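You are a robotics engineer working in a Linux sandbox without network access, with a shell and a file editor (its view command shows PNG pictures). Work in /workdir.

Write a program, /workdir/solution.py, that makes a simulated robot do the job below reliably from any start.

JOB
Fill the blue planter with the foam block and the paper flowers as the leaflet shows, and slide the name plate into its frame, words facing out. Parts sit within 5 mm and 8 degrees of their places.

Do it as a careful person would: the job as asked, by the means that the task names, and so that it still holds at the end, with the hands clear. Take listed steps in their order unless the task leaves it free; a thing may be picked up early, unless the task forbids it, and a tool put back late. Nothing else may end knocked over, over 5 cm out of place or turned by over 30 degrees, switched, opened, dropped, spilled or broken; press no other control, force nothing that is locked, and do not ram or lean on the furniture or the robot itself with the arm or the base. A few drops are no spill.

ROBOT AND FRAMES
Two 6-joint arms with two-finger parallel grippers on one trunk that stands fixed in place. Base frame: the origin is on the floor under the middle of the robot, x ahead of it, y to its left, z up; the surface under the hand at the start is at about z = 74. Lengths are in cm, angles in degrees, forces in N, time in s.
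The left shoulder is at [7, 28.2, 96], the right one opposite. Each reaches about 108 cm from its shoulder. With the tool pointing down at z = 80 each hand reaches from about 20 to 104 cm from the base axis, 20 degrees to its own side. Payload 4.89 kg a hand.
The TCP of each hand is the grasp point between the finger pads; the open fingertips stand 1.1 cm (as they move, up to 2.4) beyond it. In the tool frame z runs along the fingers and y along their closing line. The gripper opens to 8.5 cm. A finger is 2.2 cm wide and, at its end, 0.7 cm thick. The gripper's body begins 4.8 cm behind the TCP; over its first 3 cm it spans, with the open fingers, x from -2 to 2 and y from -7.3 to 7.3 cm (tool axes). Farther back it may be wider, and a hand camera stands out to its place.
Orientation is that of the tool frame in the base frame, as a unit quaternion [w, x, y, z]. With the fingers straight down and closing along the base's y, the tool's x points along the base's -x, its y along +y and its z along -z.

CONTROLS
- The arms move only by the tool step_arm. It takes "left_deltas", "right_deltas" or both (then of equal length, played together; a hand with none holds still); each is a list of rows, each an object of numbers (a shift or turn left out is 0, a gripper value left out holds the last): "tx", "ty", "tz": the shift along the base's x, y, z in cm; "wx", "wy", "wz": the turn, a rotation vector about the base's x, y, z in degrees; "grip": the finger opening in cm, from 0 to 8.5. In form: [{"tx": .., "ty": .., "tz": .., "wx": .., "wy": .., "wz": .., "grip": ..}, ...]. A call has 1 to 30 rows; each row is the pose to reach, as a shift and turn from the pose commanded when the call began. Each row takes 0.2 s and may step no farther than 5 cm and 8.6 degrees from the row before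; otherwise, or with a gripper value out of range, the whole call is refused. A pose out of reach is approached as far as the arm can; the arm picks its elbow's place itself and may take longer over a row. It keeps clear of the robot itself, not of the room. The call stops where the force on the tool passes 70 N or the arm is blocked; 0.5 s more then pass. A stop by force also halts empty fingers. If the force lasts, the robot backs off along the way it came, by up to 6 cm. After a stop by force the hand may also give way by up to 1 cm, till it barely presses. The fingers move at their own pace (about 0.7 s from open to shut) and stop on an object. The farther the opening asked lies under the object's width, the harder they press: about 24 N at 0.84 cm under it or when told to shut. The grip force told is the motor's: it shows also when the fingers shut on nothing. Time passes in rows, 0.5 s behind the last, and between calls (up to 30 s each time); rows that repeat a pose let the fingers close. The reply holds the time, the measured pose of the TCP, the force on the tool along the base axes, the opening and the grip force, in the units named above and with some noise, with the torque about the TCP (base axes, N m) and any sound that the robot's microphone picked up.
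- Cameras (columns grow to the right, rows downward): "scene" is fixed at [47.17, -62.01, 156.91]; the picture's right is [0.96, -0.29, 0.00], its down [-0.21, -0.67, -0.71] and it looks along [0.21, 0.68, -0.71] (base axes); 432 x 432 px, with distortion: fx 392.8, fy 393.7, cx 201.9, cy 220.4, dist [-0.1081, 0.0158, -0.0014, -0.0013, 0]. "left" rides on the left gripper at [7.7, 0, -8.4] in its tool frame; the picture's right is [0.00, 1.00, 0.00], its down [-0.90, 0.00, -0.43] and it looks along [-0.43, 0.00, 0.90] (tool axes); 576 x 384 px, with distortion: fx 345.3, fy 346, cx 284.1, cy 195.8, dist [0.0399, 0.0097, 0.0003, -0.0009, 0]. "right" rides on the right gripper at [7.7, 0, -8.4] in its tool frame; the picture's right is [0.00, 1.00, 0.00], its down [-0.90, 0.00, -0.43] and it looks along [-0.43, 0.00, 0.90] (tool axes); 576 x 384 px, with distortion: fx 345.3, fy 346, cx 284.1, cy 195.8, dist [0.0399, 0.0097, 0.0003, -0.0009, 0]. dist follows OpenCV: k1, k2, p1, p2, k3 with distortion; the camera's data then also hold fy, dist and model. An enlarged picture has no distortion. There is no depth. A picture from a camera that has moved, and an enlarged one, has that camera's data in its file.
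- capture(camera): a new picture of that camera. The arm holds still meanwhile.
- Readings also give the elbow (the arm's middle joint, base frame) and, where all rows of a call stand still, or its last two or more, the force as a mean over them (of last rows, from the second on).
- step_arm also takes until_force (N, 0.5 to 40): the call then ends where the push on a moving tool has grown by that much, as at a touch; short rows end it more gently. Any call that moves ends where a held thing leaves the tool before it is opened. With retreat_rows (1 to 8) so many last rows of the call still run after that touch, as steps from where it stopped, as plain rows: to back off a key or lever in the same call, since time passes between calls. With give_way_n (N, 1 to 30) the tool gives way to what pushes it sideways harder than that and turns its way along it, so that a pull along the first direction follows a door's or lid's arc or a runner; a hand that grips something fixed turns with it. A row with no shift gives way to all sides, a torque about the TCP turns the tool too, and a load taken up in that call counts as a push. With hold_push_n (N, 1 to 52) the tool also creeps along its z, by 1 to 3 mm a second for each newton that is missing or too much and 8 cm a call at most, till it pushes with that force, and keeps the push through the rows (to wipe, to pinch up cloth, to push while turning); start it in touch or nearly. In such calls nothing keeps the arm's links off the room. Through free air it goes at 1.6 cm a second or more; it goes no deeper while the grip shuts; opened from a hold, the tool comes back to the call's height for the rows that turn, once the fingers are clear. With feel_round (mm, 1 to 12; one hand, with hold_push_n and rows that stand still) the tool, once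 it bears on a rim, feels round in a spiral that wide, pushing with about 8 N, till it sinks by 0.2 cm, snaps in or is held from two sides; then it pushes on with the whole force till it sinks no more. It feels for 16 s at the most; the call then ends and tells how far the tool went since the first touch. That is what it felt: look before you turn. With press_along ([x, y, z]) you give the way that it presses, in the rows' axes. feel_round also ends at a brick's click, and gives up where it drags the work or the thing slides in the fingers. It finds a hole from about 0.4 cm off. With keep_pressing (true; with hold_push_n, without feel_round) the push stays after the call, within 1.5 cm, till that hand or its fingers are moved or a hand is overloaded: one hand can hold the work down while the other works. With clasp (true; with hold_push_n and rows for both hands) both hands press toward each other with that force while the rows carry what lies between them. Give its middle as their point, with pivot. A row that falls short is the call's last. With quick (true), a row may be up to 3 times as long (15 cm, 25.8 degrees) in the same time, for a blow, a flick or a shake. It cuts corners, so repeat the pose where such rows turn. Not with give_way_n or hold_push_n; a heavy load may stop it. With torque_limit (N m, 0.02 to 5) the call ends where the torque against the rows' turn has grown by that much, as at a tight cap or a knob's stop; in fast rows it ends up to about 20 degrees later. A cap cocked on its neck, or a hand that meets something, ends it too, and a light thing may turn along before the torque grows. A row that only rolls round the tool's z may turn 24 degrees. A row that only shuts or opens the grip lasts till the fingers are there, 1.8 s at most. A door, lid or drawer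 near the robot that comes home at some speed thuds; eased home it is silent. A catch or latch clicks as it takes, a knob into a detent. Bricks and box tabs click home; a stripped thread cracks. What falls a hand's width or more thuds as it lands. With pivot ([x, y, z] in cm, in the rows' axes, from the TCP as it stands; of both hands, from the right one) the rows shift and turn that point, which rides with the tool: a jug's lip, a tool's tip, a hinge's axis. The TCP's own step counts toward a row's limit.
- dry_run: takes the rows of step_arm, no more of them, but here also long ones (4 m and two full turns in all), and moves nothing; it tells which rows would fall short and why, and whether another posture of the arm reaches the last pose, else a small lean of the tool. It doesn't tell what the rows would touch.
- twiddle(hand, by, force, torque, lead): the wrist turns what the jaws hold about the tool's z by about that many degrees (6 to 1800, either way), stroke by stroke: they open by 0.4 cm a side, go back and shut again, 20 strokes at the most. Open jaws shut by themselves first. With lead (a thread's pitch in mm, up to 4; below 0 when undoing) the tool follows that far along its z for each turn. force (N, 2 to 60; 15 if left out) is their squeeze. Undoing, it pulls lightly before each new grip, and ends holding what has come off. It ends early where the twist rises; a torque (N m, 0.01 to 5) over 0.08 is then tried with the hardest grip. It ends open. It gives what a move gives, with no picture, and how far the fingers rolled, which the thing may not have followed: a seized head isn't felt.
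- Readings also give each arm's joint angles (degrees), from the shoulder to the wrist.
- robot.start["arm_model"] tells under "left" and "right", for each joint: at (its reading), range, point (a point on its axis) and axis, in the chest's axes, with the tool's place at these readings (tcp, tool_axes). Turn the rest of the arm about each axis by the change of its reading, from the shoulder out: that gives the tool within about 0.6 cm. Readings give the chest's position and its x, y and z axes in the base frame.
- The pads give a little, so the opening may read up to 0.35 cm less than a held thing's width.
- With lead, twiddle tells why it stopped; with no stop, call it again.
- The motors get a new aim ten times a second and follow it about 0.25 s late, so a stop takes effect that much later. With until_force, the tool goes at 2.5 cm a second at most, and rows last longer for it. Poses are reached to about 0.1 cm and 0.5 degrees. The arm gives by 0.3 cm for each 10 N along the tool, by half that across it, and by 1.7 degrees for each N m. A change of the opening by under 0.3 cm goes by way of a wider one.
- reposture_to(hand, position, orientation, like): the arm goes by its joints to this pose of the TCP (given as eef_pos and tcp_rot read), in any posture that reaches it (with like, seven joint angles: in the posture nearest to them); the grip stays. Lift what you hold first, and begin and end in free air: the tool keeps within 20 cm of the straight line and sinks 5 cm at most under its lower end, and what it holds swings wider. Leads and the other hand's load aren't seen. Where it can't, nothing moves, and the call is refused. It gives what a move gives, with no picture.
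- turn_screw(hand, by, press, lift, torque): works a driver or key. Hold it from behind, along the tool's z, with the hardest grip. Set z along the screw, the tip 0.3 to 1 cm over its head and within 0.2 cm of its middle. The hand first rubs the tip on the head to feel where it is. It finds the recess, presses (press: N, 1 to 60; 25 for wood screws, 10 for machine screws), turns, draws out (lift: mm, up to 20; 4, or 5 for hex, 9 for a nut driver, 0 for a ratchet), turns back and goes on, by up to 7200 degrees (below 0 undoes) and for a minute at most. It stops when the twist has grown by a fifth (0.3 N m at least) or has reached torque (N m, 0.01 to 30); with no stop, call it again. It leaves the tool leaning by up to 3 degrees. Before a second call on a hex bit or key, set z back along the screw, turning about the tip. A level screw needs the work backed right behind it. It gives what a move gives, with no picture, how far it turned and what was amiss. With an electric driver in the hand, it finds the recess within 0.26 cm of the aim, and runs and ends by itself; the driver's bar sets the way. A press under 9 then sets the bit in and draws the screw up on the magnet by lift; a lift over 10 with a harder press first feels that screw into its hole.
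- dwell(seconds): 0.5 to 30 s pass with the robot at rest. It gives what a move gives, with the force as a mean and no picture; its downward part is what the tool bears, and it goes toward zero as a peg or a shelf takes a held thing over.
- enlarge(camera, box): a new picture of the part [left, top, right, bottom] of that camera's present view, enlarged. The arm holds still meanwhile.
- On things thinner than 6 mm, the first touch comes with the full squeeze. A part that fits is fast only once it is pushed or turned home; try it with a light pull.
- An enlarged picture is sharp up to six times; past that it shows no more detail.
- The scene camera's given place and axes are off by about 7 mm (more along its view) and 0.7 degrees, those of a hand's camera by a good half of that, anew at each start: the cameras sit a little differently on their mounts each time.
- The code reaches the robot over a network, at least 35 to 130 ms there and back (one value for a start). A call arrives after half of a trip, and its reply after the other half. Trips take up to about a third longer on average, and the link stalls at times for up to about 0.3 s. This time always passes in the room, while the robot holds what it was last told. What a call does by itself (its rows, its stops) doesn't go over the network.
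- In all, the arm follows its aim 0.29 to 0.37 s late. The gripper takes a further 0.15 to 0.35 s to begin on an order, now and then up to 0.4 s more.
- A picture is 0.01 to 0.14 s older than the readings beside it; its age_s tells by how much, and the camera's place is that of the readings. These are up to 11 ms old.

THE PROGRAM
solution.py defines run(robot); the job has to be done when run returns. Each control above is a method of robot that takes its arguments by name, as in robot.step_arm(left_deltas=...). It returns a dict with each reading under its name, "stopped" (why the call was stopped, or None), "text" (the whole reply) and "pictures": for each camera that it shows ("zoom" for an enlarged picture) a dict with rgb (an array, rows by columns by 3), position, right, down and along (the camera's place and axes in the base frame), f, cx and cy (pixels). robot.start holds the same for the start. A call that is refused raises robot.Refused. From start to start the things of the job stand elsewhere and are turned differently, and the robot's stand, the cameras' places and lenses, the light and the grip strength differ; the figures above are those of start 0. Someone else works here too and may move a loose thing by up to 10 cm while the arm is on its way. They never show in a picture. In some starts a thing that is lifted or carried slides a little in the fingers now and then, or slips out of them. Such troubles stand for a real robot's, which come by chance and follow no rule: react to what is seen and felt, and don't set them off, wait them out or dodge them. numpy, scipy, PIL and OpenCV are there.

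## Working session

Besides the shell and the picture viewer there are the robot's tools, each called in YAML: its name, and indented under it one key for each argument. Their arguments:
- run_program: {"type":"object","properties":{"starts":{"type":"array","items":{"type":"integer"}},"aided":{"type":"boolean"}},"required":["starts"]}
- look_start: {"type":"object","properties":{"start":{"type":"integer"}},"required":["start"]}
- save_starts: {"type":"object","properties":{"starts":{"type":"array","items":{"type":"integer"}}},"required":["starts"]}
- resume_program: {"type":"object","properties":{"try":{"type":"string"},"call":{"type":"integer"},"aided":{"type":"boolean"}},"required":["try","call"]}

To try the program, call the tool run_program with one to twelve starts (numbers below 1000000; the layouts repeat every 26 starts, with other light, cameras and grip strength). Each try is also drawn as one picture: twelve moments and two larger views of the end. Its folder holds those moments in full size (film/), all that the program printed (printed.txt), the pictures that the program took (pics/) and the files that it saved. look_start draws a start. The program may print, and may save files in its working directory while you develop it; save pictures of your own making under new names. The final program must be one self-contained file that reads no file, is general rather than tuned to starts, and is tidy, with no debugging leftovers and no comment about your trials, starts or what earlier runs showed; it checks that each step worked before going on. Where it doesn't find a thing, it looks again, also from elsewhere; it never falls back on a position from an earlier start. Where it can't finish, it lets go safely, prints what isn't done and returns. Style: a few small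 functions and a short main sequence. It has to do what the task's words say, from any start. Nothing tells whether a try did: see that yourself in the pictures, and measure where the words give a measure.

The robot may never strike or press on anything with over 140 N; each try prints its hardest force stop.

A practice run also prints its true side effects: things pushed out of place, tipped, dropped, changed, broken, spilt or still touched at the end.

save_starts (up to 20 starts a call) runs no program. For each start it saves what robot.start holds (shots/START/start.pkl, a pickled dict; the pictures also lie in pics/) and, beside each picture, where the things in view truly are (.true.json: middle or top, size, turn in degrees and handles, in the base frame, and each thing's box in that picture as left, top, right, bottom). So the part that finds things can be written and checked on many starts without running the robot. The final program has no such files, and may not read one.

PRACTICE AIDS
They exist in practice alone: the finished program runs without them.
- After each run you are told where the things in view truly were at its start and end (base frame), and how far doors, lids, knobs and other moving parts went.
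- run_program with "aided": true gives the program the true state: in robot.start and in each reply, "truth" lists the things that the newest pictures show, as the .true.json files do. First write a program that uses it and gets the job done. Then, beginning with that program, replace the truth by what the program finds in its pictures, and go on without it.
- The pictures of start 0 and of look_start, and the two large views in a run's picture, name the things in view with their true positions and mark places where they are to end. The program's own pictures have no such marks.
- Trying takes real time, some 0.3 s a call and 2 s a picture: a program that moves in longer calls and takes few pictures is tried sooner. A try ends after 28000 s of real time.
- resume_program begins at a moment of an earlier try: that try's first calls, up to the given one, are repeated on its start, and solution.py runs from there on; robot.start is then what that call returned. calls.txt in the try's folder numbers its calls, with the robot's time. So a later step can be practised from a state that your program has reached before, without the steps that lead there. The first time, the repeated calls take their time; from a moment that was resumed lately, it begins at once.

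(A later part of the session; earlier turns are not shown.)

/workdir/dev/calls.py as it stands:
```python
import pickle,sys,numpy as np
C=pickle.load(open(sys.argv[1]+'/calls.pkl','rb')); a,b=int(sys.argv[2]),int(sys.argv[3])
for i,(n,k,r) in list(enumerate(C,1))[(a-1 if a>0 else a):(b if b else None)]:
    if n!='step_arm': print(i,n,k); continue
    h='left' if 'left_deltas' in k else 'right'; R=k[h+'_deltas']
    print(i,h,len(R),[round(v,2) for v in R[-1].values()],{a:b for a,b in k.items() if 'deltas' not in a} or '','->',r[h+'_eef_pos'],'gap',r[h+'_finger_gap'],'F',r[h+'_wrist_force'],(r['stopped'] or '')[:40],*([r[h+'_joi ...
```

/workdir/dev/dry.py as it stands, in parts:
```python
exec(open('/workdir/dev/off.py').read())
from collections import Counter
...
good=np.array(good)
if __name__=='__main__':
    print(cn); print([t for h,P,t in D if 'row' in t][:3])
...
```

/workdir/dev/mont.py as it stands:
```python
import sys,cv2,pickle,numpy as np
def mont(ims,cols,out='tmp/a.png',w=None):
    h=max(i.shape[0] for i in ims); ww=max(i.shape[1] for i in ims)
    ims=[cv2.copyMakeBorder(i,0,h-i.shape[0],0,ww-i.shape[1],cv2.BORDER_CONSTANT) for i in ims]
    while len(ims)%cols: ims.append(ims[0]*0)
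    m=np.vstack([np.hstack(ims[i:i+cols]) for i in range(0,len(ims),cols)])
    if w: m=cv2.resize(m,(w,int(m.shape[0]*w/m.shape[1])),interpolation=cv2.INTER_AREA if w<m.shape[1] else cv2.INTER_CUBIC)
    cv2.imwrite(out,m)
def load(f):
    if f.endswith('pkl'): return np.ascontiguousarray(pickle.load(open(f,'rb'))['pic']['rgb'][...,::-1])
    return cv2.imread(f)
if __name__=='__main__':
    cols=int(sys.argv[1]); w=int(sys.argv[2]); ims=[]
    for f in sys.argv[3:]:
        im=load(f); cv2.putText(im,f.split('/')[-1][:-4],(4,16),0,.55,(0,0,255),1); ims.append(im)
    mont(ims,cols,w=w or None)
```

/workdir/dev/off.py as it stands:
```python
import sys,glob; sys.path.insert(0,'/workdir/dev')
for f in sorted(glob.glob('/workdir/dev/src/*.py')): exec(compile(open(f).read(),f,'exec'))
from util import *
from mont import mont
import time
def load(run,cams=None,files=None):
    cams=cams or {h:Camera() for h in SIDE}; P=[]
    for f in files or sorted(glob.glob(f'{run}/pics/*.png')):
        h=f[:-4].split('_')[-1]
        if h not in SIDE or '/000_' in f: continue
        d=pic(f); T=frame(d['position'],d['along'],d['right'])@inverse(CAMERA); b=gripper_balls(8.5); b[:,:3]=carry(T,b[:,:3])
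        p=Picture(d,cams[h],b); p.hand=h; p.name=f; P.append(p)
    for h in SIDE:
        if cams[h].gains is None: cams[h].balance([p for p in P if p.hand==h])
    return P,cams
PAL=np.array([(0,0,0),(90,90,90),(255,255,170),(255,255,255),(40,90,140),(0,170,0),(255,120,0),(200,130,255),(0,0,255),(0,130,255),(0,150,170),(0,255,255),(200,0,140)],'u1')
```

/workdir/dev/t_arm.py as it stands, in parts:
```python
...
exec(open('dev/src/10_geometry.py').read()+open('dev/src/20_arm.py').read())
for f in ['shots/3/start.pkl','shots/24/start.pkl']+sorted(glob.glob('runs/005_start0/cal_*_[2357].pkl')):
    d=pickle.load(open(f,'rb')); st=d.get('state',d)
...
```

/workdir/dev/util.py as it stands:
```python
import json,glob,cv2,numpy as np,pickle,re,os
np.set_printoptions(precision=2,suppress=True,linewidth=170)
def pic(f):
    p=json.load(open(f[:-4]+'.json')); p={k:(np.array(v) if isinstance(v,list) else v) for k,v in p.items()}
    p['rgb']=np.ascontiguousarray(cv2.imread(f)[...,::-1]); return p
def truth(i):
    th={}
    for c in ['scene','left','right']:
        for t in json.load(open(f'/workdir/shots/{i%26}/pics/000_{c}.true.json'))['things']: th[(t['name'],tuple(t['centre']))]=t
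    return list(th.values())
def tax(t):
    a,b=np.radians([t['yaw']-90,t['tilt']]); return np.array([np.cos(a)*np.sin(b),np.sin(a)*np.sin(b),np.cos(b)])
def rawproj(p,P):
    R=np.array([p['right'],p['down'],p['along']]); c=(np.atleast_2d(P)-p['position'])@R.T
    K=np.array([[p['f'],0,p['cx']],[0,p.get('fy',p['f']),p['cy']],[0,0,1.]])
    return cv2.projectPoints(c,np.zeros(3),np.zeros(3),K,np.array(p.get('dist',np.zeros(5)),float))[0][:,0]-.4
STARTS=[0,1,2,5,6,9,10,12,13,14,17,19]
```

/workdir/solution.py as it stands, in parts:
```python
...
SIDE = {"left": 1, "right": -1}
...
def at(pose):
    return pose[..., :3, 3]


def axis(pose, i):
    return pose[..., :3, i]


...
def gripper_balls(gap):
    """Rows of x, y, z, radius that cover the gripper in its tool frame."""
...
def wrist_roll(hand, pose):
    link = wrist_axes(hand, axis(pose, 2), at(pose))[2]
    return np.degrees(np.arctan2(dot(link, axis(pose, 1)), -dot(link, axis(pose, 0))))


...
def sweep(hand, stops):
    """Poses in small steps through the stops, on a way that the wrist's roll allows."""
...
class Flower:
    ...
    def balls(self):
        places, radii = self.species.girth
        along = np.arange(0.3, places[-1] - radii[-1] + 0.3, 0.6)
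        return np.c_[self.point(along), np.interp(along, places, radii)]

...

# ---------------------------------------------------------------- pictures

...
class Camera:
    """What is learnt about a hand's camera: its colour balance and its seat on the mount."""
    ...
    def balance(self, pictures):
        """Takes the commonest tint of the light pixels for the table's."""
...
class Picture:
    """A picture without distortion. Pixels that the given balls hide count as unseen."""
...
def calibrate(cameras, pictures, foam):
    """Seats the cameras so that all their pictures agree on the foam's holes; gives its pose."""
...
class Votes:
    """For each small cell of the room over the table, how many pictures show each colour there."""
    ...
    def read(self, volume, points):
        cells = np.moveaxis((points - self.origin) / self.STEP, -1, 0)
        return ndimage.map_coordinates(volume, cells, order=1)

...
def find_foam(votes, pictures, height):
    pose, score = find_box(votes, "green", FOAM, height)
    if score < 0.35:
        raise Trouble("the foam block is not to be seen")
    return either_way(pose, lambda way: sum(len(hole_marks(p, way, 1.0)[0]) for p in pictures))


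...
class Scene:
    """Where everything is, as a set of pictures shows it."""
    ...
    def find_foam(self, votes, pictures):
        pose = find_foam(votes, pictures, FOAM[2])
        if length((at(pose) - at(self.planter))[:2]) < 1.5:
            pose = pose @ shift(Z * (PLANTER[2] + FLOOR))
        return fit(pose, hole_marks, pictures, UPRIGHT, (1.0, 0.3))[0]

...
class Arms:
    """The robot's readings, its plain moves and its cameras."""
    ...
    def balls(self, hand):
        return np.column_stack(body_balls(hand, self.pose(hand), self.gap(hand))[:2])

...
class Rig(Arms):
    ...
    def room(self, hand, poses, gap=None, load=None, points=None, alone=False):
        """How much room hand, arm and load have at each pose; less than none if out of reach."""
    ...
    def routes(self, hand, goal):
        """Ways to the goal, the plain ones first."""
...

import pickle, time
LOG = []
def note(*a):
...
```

```bash
cd /workdir && tail -n 14 runs/011_*/log.txt; python3 dev/calls.py runs/011_start15 -3 0 j; ls runs/011_start25/pics | tail -6
cat >> dev/off.py <<'E'
def note(*a): print(*a)
def recorded(run):
    C=pickle.load(open(run+'/calls.pkl','rb')); files=[f for f in sorted(glob.glob(run+'/pics/*.png'),key=lambda f:int(f.split('/')[-1].split('_')[0])) if '/000_' not in f]; it=iter(files)
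    for n,k,r in C:
        for p in r['pictures'].values(): p['file']=next(it)
    return C
def rgb(p):
    if 'rgb' not in p: p['rgb']=np.ascontiguousarray(cv2.imread(p['file'])[...,::-1])
    return p
class End(Exception): pass
class Replay:
    Refused=ValueError
    def __init__(s,run,stop=None): s.start=pickle.load(open(run+'/start.pkl','rb')); s.C=recorded(run); s.n=0; s.stop=stop or len(s.C)
    def __getattr__(s,name):
        def call(**k):
            if s.n>=s.stop: raise End()
            n,k0,r=s.C[s.n]; s.n+=1
            if n!=name: raise End(f'diverged at {s.n}')
            for p in r['pictures'].values(): rgb(p)
            return r
        return call
def replay(run,stop=None):
    """runs the try's own program on its recorded replies; gives its globals and the frames where it ended"""
    import traceback
    src=open(run+'/solution.py').read(); src=src[:src.index('import pickle, time\nLOG')]; G={'note':lambda *a:0,'pickle':type('P',(),{'dump':staticmethod(lambda *a:0)}),'open':lambda *a:0,'__name__':'__main__'}
    exec(compile(src,'sol','exec'),G)
    try: G['run'](Replay(run,stop)); return G,{}
    except Exception as e:
        fr={f.f_code.co_name:f.f_locals for f,_ in traceback.walk_tb(e.__traceback__)}; print('ended:',repr(e),list(fr)); return G,fr
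def pictures(run,cams,a=0,b=None):
    st=pickle.load(open(run+'/start.pkl','rb')); P=[]
    for i,(n,k,r) in enumerate(recorded(run),1):
        if r['pictures'] and i>=a and (b is None or i<=b):
            h=k['camera']; A=Arms(type('R',(),{'start':r})); p=Picture(rgb(list(r['pictures'].values())[0]),cams[h],A.balls(h)[:len(gripper_balls(0))]); p.hand=h; p.n=i; P.append(p)
    return P
def surveyed(run):
    cams={h:Camera() for h in SIDE}; P=pictures(run,cams,0,70)[:18]
    for h in SIDE: cams[h].balance([p for p in P[:12] if p.hand==h])
    foam=find_foam(Votes(P[:12],74.),P,5.2); foam,cn,rms=calibrate(list(cams.values()),P,foam)
    return cams,P,Scene(P,at(foam)[2]-5.2)
E
cat > tmp/t.py <<'E'
exec(open('/workdir/dev/off.py').read())
G,fr=replay('runs/011_start25'); L=fr['go']; rig=L['self']; h=L['hand']; goal=L['goal']
print(h,at(rig.aim[h]),at(goal),axis(goal,2),wrist_roll(h,goal),wrist_roll(h,rig.aim[h]),rig.room(h,goal[None]),rig.room(h,goal[None],alone=True))
for i,stops in zip(range(5),rig.routes(h,goal)): print(rig.room(h,sweep(h,stops)))
E
python3 tmp/t.py
```

```text
==> runs/011_start15/log.txt <==
[51]   robot: None ["right hand out of reach, approached as far as the arm can: row 1 (row 1: the arm would meet the robot's body; short by 1.9 cm and 0.0 degrees)"]
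[51] cpu 12 robot time 149.5

==> runs/011_start21/log.txt <==
[53] calibrated [92, 70] 0.013 [63.3   8.5  79.21]
[53] table 74.00943663235935 planter [83.62  4.72 78.61] -76.22108578525076 foam [63.3   8.5  79.21] 94.0519225974272
[53] red tulip [78.14  2.47 75.05] 193.11292202474345 84.00717316277385
[53] yellow tulip [87.96 -4.61 79.49] 216.6757326534865 110.43957064048344
[53] purple tulip [69.06 35.12 74.89] -44.758199392951155 82.26558521480308
[53] orange tulip [89.52 28.16 74.91] 175.80376079876234 86.21146618935056
[53] white daisy [101.49 -26.9   75.1 ] 258.0914414934791 74.43586065116088
[53] pink daisy [ 65.2  -28.43  75.14] 225.14418888666808 72.69028696946023
[53] white daisy [ 90.9  -20.74  75.07] -32.53517550203797 72.80071505134445
[57] plate [ 63.95 -12.86  79.05] -83.90697497380137 4
[57] cpu 19 robot time None

==> runs/011_start22/log.txt <==
[57] calibrated [84, 70] 0.014 [70.3   8.72 79.2 ]
[57] table 74.00356395507343 planter [84.79  8.67 78.6 ] 89.69226362049874 foam [70.3   8.72 79.2 ] 94.03097429503947
[57] red tulip [85.35 38.88 74.9 ] -0.10466593505039157 82.12215666610756
[57] yellow tulip [90.66 30.09 75.29] 174.55690264891905 83.17215418551343
[57] purple tulip [61.31 29.25 75.12] 179.87733431887114 84.08393154366347
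[57] orange tulip [79.29 16.92 80.84] 70.17436400053687 121.48322655734476
[57] pink daisy [ 64.39 -20.69  75.15] 246.74592284099603 74.02054709151362
[57] white daisy [ 99.03 -19.08  75.08] 180.46127579702 74.24926470792383
[57] white daisy [89.18 30.24 77.08] 223.21166371985154 28.73447416372334
[61] plate [65.25 -9.02 79.09] -50.786465979635864 10
[61] cpu 19 robot time None

==> runs/011_start25/log.txt <==
[56] calibrated [74, 74] 0.013 [66.37 -4.42 79.2 ]
[56] table 74.00084801174168 planter [78.98 -2.27 78.6 ] -88.33932957525353 foam [66.37 -4.42 79.2 ] -113.55249185625044
[56] red tulip [64.83 23.36 75.15] -21.201654497358703 83.60087476072243
[56] yellow tulip [75.4   7.15 79.65] 56.57387659474518 83.73120642019708
[56] purple tulip [58.22 13.95 75.13] 13.993190038685086 84.09103559807409
[56] orange tulip [90.07 17.86 75.19] 163.82013916277367 84.15124397820637
[56] white daisy [ 70.34 -32.05  75.1 ] 176.41244612068522 74.89064351356653
[58] cpu 19 robot time None
49 left 18 [-5.49, 22.34, 16.22, 5.55, -10.07, -17.68]  -> [47.45, 17.49, 105.75] gap 8.51 F [-0.5, -0.4, 0.5]  [7.8, -2.4, 0.0, 104.6, 97.0, 77.4, 48.6] [-0.092, -0.35, 0.929, -0.076]
50 left 18 [-7.47, 30.48, 2.29, 11.25, -7.67, -8.48]  -> [39.99, 47.99, 107.96] gap 8.51 F [-1.3, -0.4, 0.8]  [-33.1, -24.2, 0.0, 118.0, 93.9, 89.7, -0.1] [0.001, -0.284, 0.959, -0.001]
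51 right 20 [10.79, 5.83, 5.23, 32.97, 33.03, -16.54]  -> [42.69, 1.83, 91.07] gap 8.51 F [0.1, 0.3, 0.0]  [56.8, 28.2, 0.0, 110.2, 141.2, 146.0, -140.8] [0.298, 0.874, 0.124, 0.363]
073_left.json
073_left.png
077_left.json
077_left.png
080_zoom.json
080_zoom.png
ended: Trouble('there is no free way for the left arm') ['replay', 'run', 'look', 'go']
left [ 54.08 -23.63  89.42] [ 54.08 -31.38  89.41] [ 0.44  0.1  -0.89] -96.8180332479139 -1.177698259127308 [-1.63] [3.]
[ 3.    3.    3.    3.    3.    3.    3.    3.    3.    3.    3.    3.    3.    3.    3.    2.59  2.06  1.53  0.99  0.46 -0.06 -0.59 -1.11 -1.63]
[ 3.    3.    3.    3.    3.    3.    3.    3.    3.    3.    3.    3.    3.    3.    3.    3.    2.59  2.06  1.53  0.99  0.46 -0.06 -0.59 -1.11 -1.63 -1.63]
[ 3.    3.    3.    3.    3.    3.    3.    3.    3.    3.    3.    3.    3.    3.    3.    3.    3.    3.    3.    2.56  2.04  1.52  1.01  0.49 -0.03 -0.54 -1.06 -1.57
 -1.71 -1.87 -1.9  -1.63]
[ 3.    3.    3.    3.    3.    3.    3.    3.    3.    3.    3.    3.    3.    3.    3.    3.    3.    3.    2.73  2.3   1.87  1.45  1.03  0.63  0.24 -0.24 -0.72 -1.18
 -1.65 -2.1  -2.55 -1.8  -0.8  -1.11 -1.62 -1.73 -1.92 -1.63]
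[ 3.    3.    3.    3.    3.    3.    3.    3.    3.    3.    3.    3.    3.    3.    3.    3.    3.    3.    3.    3.    3.    3.    3.    3.    3.    3.    3.    3.
  3.    3.    3.    3.    3.    3.    3.    3.    2.83  2.48  2.37  2.51  1.53  0.48 -0.39 -1.23 -1.63]
```

```bash
cd /workdir && wc -l dev/src/* && cat dev/build.sh dev/rec.py dev/off.py
```

```text
  110 dev/src/10_geometry.py
   85 dev/src/20_arm.py
   83 dev/src/25_parts.py
   93 dev/src/30_pictures.py
  157 dev/src/40_measuring.py
  167 dev/src/50_finding.py
   67 dev/src/55_scene.py
  184 dev/src/60_moving.py
   46 dev/src/70_survey.py
  992 total
#!/bin/bash
cd /workdir; python3 - "$@" <<'P'
import glob,sys
parts=[open(f).read().strip('\n') for f in sorted(glob.glob('dev/src/*.py'))+sys.argv[2:]]
open(sys.argv[1],'w').write('\n\n\n'.join(parts)+'\n')
P
import pickle, time
LOG = []
def note(*a):
    with np.printoptions(precision=2, suppress=True, linewidth=200):
        LOG.append(f"[{STATE['n']}] " + " ".join(str(x) for x in a))
    open("log.txt", "w").write("\n".join(LOG) + "\n")
STATE = {"n": 0}
class Recorder:
    def __init__(self, robot):
        self.robot, self.start, self.Refused, self.calls = robot, robot.start, robot.Refused, []
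        pickle.dump(robot.start, open("start.pkl", "wb"))
    def __getattr__(self, name):
        def call(**k):
            r = getattr(self.robot, name)(**k)
            STATE["n"] += 1
            c = dict(r); c["pictures"] = {n: {a: b for a, b in p.items() if a != "rgb"} for n, p in r.get("pictures", {}).items()}
            self.calls.append((name, k, c))
            extra = [l for l in r["text"].split("\n") if not l.startswith(("left_", "right_", "chest", "time")) and "joints allow" not in l]
            if name == "step_arm" and (r["stopped"] or extra): note("  robot:", r["stopped"], str(extra)[:300])
            return r
        return call
_run = run
def run(robot):
    rec = Recorder(robot); t = time.process_time()
    try:
        _run(rec)
    finally:
        note("cpu", round(time.process_time() - t), "robot time", rec.calls[-1][2].get("time"))
        pickle.dump(rec.calls, open("calls.pkl", "wb"))
import sys,glob; sys.path.insert(0,'/workdir/dev')
for f in sorted(glob.glob('/workdir/dev/src/*.py')): exec(compile(open(f).read(),f,'exec'))
from util import *
from mont import mont
import time
def load(run,cams=None,files=None):
    cams=cams or {h:Camera() for h in SIDE}; P=[]
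    for f in files or sorted(glob.glob(f'{run}/pics/*.png')):
        h=f[:-4].split('_')[-1]
        if h not in SIDE or '/000_' in f: continue
        d=pic(f); T=frame(d['position'],d['along'],d['right'])@inverse(CAMERA); b=gripper_balls(8.5); b[:,:3]=carry(T,b[:,:3])
        p=Picture(d,cams[h],b); p.hand=h; p.name=f; P.append(p)
    for h in SIDE:
        if cams[h].gains is None: cams[h].balance([p for p in P if p.hand==h])
    return P,cams
PAL=np.array([(0,0,0),(90,90,90),(255,255,170),(255,255,255),(40,90,140),(0,170,0),(255,120,0),(200,130,255),(0,0,255),(0,130,255),(0,150,170),(0,255,255),(200,0,140)],'u1')
def note(*a): print(*a)
def recorded(run):
    C=pickle.load(open(run+'/calls.pkl','rb')); files=[f for f in sorted(glob.glob(run+'/pics/*.png'),key=lambda f:int(f.split('/')[-1].split('_')[0])) if '/000_' not in f]; it=iter(files)
    for n,k,r in C:
        for p in r['pictures'].values(): p['file']=next(it)
    return C
def rgb(p):
    if 'rgb' not in p: p['rgb']=np.ascontiguousarray(cv2.imread(p['file'])[...,::-1])
    return p
class End(Exception): pass
class Replay:
    Refused=ValueError
    def __init__(s,run,stop=None): s.start=pickle.load(open(run+'/start.pkl','rb')); s.C=recorded(run); s.n=0; s.stop=stop or len(s.C)
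    def __getattr__(s,name):
        def call(**k):
            if s.n>=s.stop: raise End()
            n,k0,r=s.C[s.n]; s.n+=1
            if n!=name: raise End(f'diverged at {s.n}')
            for p in r['pictures'].values(): rgb(p)
            return r
        return call
def replay(run,stop=None):
    """runs the try's own program on its recorded replies; gives its globals and the frames where it ended"""
    import traceback
    src=open(run+'/solution.py').read(); src=src[:src.index('import pickle, time\nLOG')]; G={'note':lambda *a:0,'pickle':type('P',(),{'dump':staticmethod(lambda *a:0)}),'open':lambda *a:0,'__name__':'__main__'}
    exec(compile(src,'sol','exec'),G)
    try: G['run'](Replay(run,stop)); return G,{}
    except Exception as e:
        fr={f.f_code.co_name:f.f_locals for f,_ in traceback.walk_tb(e.__traceback__)}; print('ended:',repr(e),list(fr)); return G,fr
def pictures(run,cams,a=0,b=None):
    st=pickle.load(open(run+'/start.pkl','rb')); P=[]
    for i,(n,k,r) in enumerate(recorded(run),1):
        if r['pictures'] and i>=a and (b is None or i<=b):
            h=k['camera']; A=Arms(type('R',(),{'start':r})); p=Picture(rgb(list(r['pictures'].values())[0]),cams[h],A.balls(h)[:len(gripper_balls(0))]); p.hand=h; p.n=i; P.append(p)
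    return P
def surveyed(run):
    cams={h:Camera() for h in SIDE}; P=pictures(run,cams,0,70)[:18]
    for h in SIDE: cams[h].balance([p for p in P[:12] if p.hand==h])
    foam=find_foam(Votes(P[:12],74.),P,5.2); foam,cn,rms=calibrate(list(cams.values()),P,foam)
    return cams,P,Scene(P,at(foam)[2]-5.2)
```

```bash
cd /workdir && cat dev/src/0* dev/src/10* dev/src/20* dev/src/25* 2>/dev/null
```

```text
"""Fills the planter as the leaflet shows: name plate, foam block, tulips, daisies.

Lengths are in cm and angles in degrees. A pose is a 4 x 4 matrix, and most helpers
also take stacks of poses. A flower's frame has its origin at the tip of the stem
and z toward the head. A box's frame lies in the middle of its top face, with x along
its length and y toward its back.
"""
from dataclasses import dataclass
from functools import cached_property
from itertools import product

import cv2
import numpy as np
from scipy import ndimage
from scipy.optimize import least_squares
from scipy.spatial import cKDTree
from scipy.spatial.transform import Rotation

X, Y, Z = np.eye(3)
SIDE = {"left": 1, "right": -1}
OTHER = {"left": "right", "right": "left"}


class Trouble(Exception):
    """A step did not work out and has to be begun again."""


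# ---------------------------------------------------------------- geometry

def length(v):
    return np.linalg.norm(v, axis=-1)


def unit(v):
    return v / np.maximum(length(v), 1e-9)[..., None]


def dot(a, b):
    return np.sum(a * b, axis=-1)


def angle(a, b):
    return np.degrees(np.arccos(np.clip(dot(unit(a), unit(b)), -1, 1)))


def heading(azimuth, elevation=0.0):
    az, el = np.broadcast_arrays(np.radians(azimuth), np.radians(elevation))
    return np.stack([np.cos(az) * np.cos(el), np.sin(az) * np.cos(el), np.sin(el)], -1)


def azimuth(v):
    return np.degrees(np.arctan2(v[..., 1], v[..., 0]))


def frame(origin, z, x):
    """The pose at origin with this z axis and its x axis as near to x as can be."""
    origin, z, x = np.broadcast_arrays(np.asarray(origin, float), unit(z), x)
    x = unit(x - dot(x, z)[..., None] * z)
    pose = np.zeros(z.shape[:-1] + (4, 4))
    pose[..., :3, :] = np.stack([x, np.cross(z, x), z, origin], -1)
    pose[..., 3, 3] = 1
    return pose


def shift(v):
    return frame(v, Z, X)


def turn(rotvec):
    rotvec = np.asarray(rotvec, float)
    pose = shift(np.zeros(rotvec.shape))
    matrix = Rotation.from_rotvec(rotvec.reshape(-1, 3), degrees=True).as_matrix()
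    pose[..., :3, :3] = matrix.reshape(rotvec.shape + (3,))
    return pose


def spin(axis, degrees):
    return turn(np.multiply.outer(np.asarray(degrees, float), axis))


def nudge(six):
    return shift(six[:3]) @ turn(six[3:])


def at(pose):
    return pose[..., :3, 3]


def axis(pose, i):
    return pose[..., :3, i]


def inverse(pose):
    return np.linalg.inv(pose)


def carry(pose, points):
    return points @ np.swapaxes(pose[..., :3, :3], -1, -2) + at(pose)[..., None, :]


def difference(a, b):
    """The shift and the rotation vector, in base axes, that lead from pose a to pose b."""
    rotation = Rotation.from_matrix(b[..., :3, :3] @ np.swapaxes(a[..., :3, :3], -1, -2))
    return at(b) - at(a), rotation.as_rotvec(degrees=True)


def grid(*ranges):
    return np.stack(np.meshgrid(*ranges, indexing="ij"), -1)


# ---------------------------------------------------------------- the robot's body

UPPER_ARM, FOREARM, WRIST_INSET, WRIST_LINK, HAND_LENGTH = 42.5, 39.2, 13.4, 10.0, 24.2
CAMERA = frame([7.7, 0, -8.4], np.array([-0.431, 0, 0.902]), Y)


def finger_reach(gap):
    """How far the fingertips stand beyond the TCP at this opening."""
    return 2.38 - 1.28 * (gap / 8.5) ** 2.7


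def gripper_balls(gap):
    """Rows of x, y, z, radius that cover the gripper in its tool frame."""
    y, z = gap / 2, finger_reach(gap)
    finger = [(x, y + out, z - back, r) for x in (-1, 0, 1)
              for out, back, r in ((0.35, 0.38, 0.38), (0.65, 1.3, 0.65), (0.65, 2.4, 0.7))]
    finger = [(x * (1.1 - r), y_, z_, r) for x, y_, z_, r in finger]
    finger += [(0, y + 0.9, z - 3.6, 1.3), (0, y + 1.8, z - 4.9, 1.8),
               (0, 3.8 + 0.5 * y, z - 7.2, 2.0), (0, 5.3 + 0.2 * y, -8, 2.2)]
    body = [(0, 0, -6.5, 2.8), (0, 0, -10.5, 4.6), (0, 0, -15, 5.0), (0, 0, -19.5, 5.8),
            (8.3, 0, -10, 2.4), (5.2, 0, -11.6, 1.5), (-4.2, 0, -10.3, 3.0)]
    return np.vstack([finger, np.array(finger) * [1, -1, 1, 1], body])


def wrist_axes(hand, tool_z, tcp):
    """The wrist's middle, the normal of the arm's plane and the axis of the wrist's link."""
    wrist = tcp - HAND_LENGTH * tool_z
    out = wrist - [6, 42 * SIDE[hand], 96]
    inset = np.arcsin(WRIST_INSET / np.maximum(length(out[..., :2]), WRIST_INSET))
    across = heading(azimuth(out) + SIDE[hand] * np.degrees(inset) + 90)
    return wrist, across, unit(np.cross(tool_z, across))


def wrist_roll(hand, pose):
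    link = wrist_axes(hand, axis(pose, 2), at(pose))[2]
    return np.degrees(np.arctan2(dot(link, axis(pose, 1)), -dot(link, axis(pose, 0))))


def tool_pose(hand, tcp, tool_z, roll):
    link = wrist_axes(hand, unit(tool_z), np.asarray(tcp, float))[2]
    return frame(tcp, tool_z, -link) @ spin(Z, roll)


def arm_balls(hand, pose):
    """Balls that cover the arm behind the gripper, and whether it can take the pose."""
    base = np.array([6, 42 * SIDE[hand], 96.0])
    wrist, across, link = wrist_axes(hand, axis(pose, 2), at(pose))
    knee = wrist - WRIST_LINK * link
    cuff = knee + SIDE[hand] * WRIST_INSET * across
    span, way = length(cuff - base), unit(cuff - base)
    along = (span ** 2 + UPPER_ARM ** 2 - FOREARM ** 2) / (2 * span)
    rise = np.sqrt(np.maximum(UPPER_ARM ** 2 - along ** 2, 0))
    elbow = base + along[..., None] * way + rise[..., None] * np.cross(way, across)
    centres = [wrist, wrist - 3 * axis(pose, 2), (wrist + knee) / 2, knee, (knee + cuff) / 2]
    centres += [cuff + t * (elbow - cuff) for t in np.linspace(0, 1, 7)]
    centres = np.stack(centres, -2)
    camera_room = length(centres[..., 4:, :] - at(pose @ CAMERA)[..., None, :]).min(-1)
    able = ((span > 31) & (span < UPPER_ARM + FOREARM - 1.0) & (wrist[..., 0] > 20)
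            & (abs(wrist_roll(hand, pose)) < 168) & (abs(dot(across, axis(pose, 2))) < 0.85)
            & (axis(pose, 2)[..., 2] < -0.35) & (camera_room > 14.5))
    return centres, able


def body_balls(hand, pose, gap, load=None):
    """Centres and radii of balls over hand, arm and load, and whether the pose is in reach."""
    balls = gripper_balls(gap) if load is None else np.vstack([gripper_balls(gap), load])
    arm, able = arm_balls(hand, pose)
    centres = np.concatenate([carry(pose, balls[:, :3]), arm], -2)
    return centres, np.r_[balls[:, 3], np.full(arm.shape[-2], 7.5)], able


def sweep(hand, stops):
    """Poses in small steps through the stops, on a way that the wrist's roll allows."""
    poses = []
    for a, b in zip(stops[:-1], stops[1:]):
        rolls = wrist_roll(hand, a), wrist_roll(hand, b)
        swing = abs(rolls[1] - rolls[0]) + angle(axis(a, 2), axis(b, 2))
        count = int(max(length(at(b) - at(a)) * 1.3 / 2.8, swing * 1.2 / 5.5)) + 1
        t = np.linspace(0, 1, count + 1)[1:, None]
        poses.append(tool_pose(hand, at(a) + t * (at(b) - at(a)),
                               axis(a, 2) + t * (axis(b, 2) - axis(a, 2)),
                               rolls[0] + t[:, 0] * (rolls[1] - rolls[0])))
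    return np.concatenate(poses)


# ---------------------------------------------------------------- the parts

PLANTER, WALL = np.array([22.6, 6.8, 4.6]), 0.7
FOAM = np.array([21.0, 5.2, 5.2])
PLATE, PLATE_BLOCK = np.array([8.0, 0.3, 4.4]), np.array([10.0, 5.0, 1.8])
SLOT, POST_TOP, LEDGE, FLOOR = np.array([8.12, 0.42]), -0.6, -3.15, -4.0    # heights from the rim
DOT, LINE_END = np.array([0, -0.15, -0.85]), np.array([2.93, -0.15, -2.31])     # the plate's print
HOLE_RADIUS, HOLE_DEPTH, STEM_RADIUS = 0.33, 3.2, 0.29
LEAFLET_HEIGHT, LEAFLET_SLOPE, BLOCK_HEIGHT = 27.0, 2.0, 4.5


@dataclass(frozen=True)
class Species:
    name: str
    bare_stem: float        # length from the tip to the first leaf or to the calyx
    green: float            # length from the tip to the head
    head: tuple             # place along the stem and radius of the round part of the head
    girth: tuple            # places along the stem, and the radii there


TULIP = Species("tulip", 6.2, 13.4, (15.3, 1.78),
                ((0, 6.2, 8, 12.3, 13.4, 14.6, 18.1), (0.29, 0.29, 1.1, 1.6, 0.9, 1.8, 1.7)))
DAISY = Species("daisy", 5.0, 5.6, (6.5, 0.68),
                ((0, 5.0, 5.7, 5.8, 6.4, 6.5, 7.2), (0.29, 0.29, 0.7, 2.1, 2.1, 0.7, 0.6)))

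# The leaflet's plan: each flower and its hole, in the frame of the foam block.
PLAN = [(TULIP, "red", (-8.1, 1.3, 0)), (TULIP, "yellow", (-2.7, 1.3, 0)),
        (TULIP, "purple", (2.7, 1.3, 0)), (TULIP, "orange", (8.1, 1.3, 0)),
        (DAISY, "white", (-5.4, -1.3, 0)), (DAISY, "pink", (0, -1.3, 0)),
        (DAISY, "white", (5.4, -1.3, 0))]
HOLES = np.array([hole for _, _, hole in PLAN])
PLATE_HOME = shift([0, -(PLANTER[1] + SLOT[1]) / 2, LEDGE + PLATE[2]])
FOAM_HOME = shift([0, 0, FLOOR + FOAM[2]])


@dataclass(eq=False)
class Flower:
    species: Species
    colour: str
    pose: np.ndarray

    def __str__(self):
        return f"{self.colour} {self.species.name}"

    @property
    def head_colour(self):
        return self.colour if self.species is TULIP else "gold"

    def point(self, along):
        return at(self.pose) + np.multiply.outer(along, axis(self.pose, 2))

    def balls(self):
        places, radii = self.species.girth
        along = np.arange(0.3, places[-1] - radii[-1] + 0.3, 0.6)
        return np.c_[self.point(along), np.interp(along, places, radii)]

    def skin(self, start=0):
        places, radii = self.species.girth
        along = np.arange(start, places[-1], 0.3)
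        rings = np.interp(along, places, radii)[:, None, None] * heading(np.arange(0, 360, 20))
        return carry(self.pose, (rings + along[:, None, None] * Z).reshape(-1, 3))


def box_skin(pose, size):
    ticks = [np.linspace(-0.5, 0.5, int(side / 0.4) + 2) for side in size]
    points = grid(*ticks).reshape(-1, 3)
    return carry(pose, (points[abs(points).max(1) == 0.5] - Z / 2) * size)


def box_balls(pose, size):
    radius = max(size[1] / 2, 0.7)
    ticks = [np.linspace(-1, 1, int(side / radius) + 1) * max(side / 2 - 0.85 * radius, 0) for side in size]
    centres = np.unique(grid(*ticks).reshape(-1, 3), axis=0) - Z * size[2] / 2
    return np.c_[carry(pose, centres), np.full(len(centres), radius)]


def moved(pose, balls):
    return np.c_[carry(pose, balls[:, :3]), balls[:, 3]]


def box_distance(pose, size, points):
    """How far the points lie outside the box."""
    return length(np.maximum(abs(carry(inverse(pose), points) + Z * size[2] / 2) - size / 2, 0))
```

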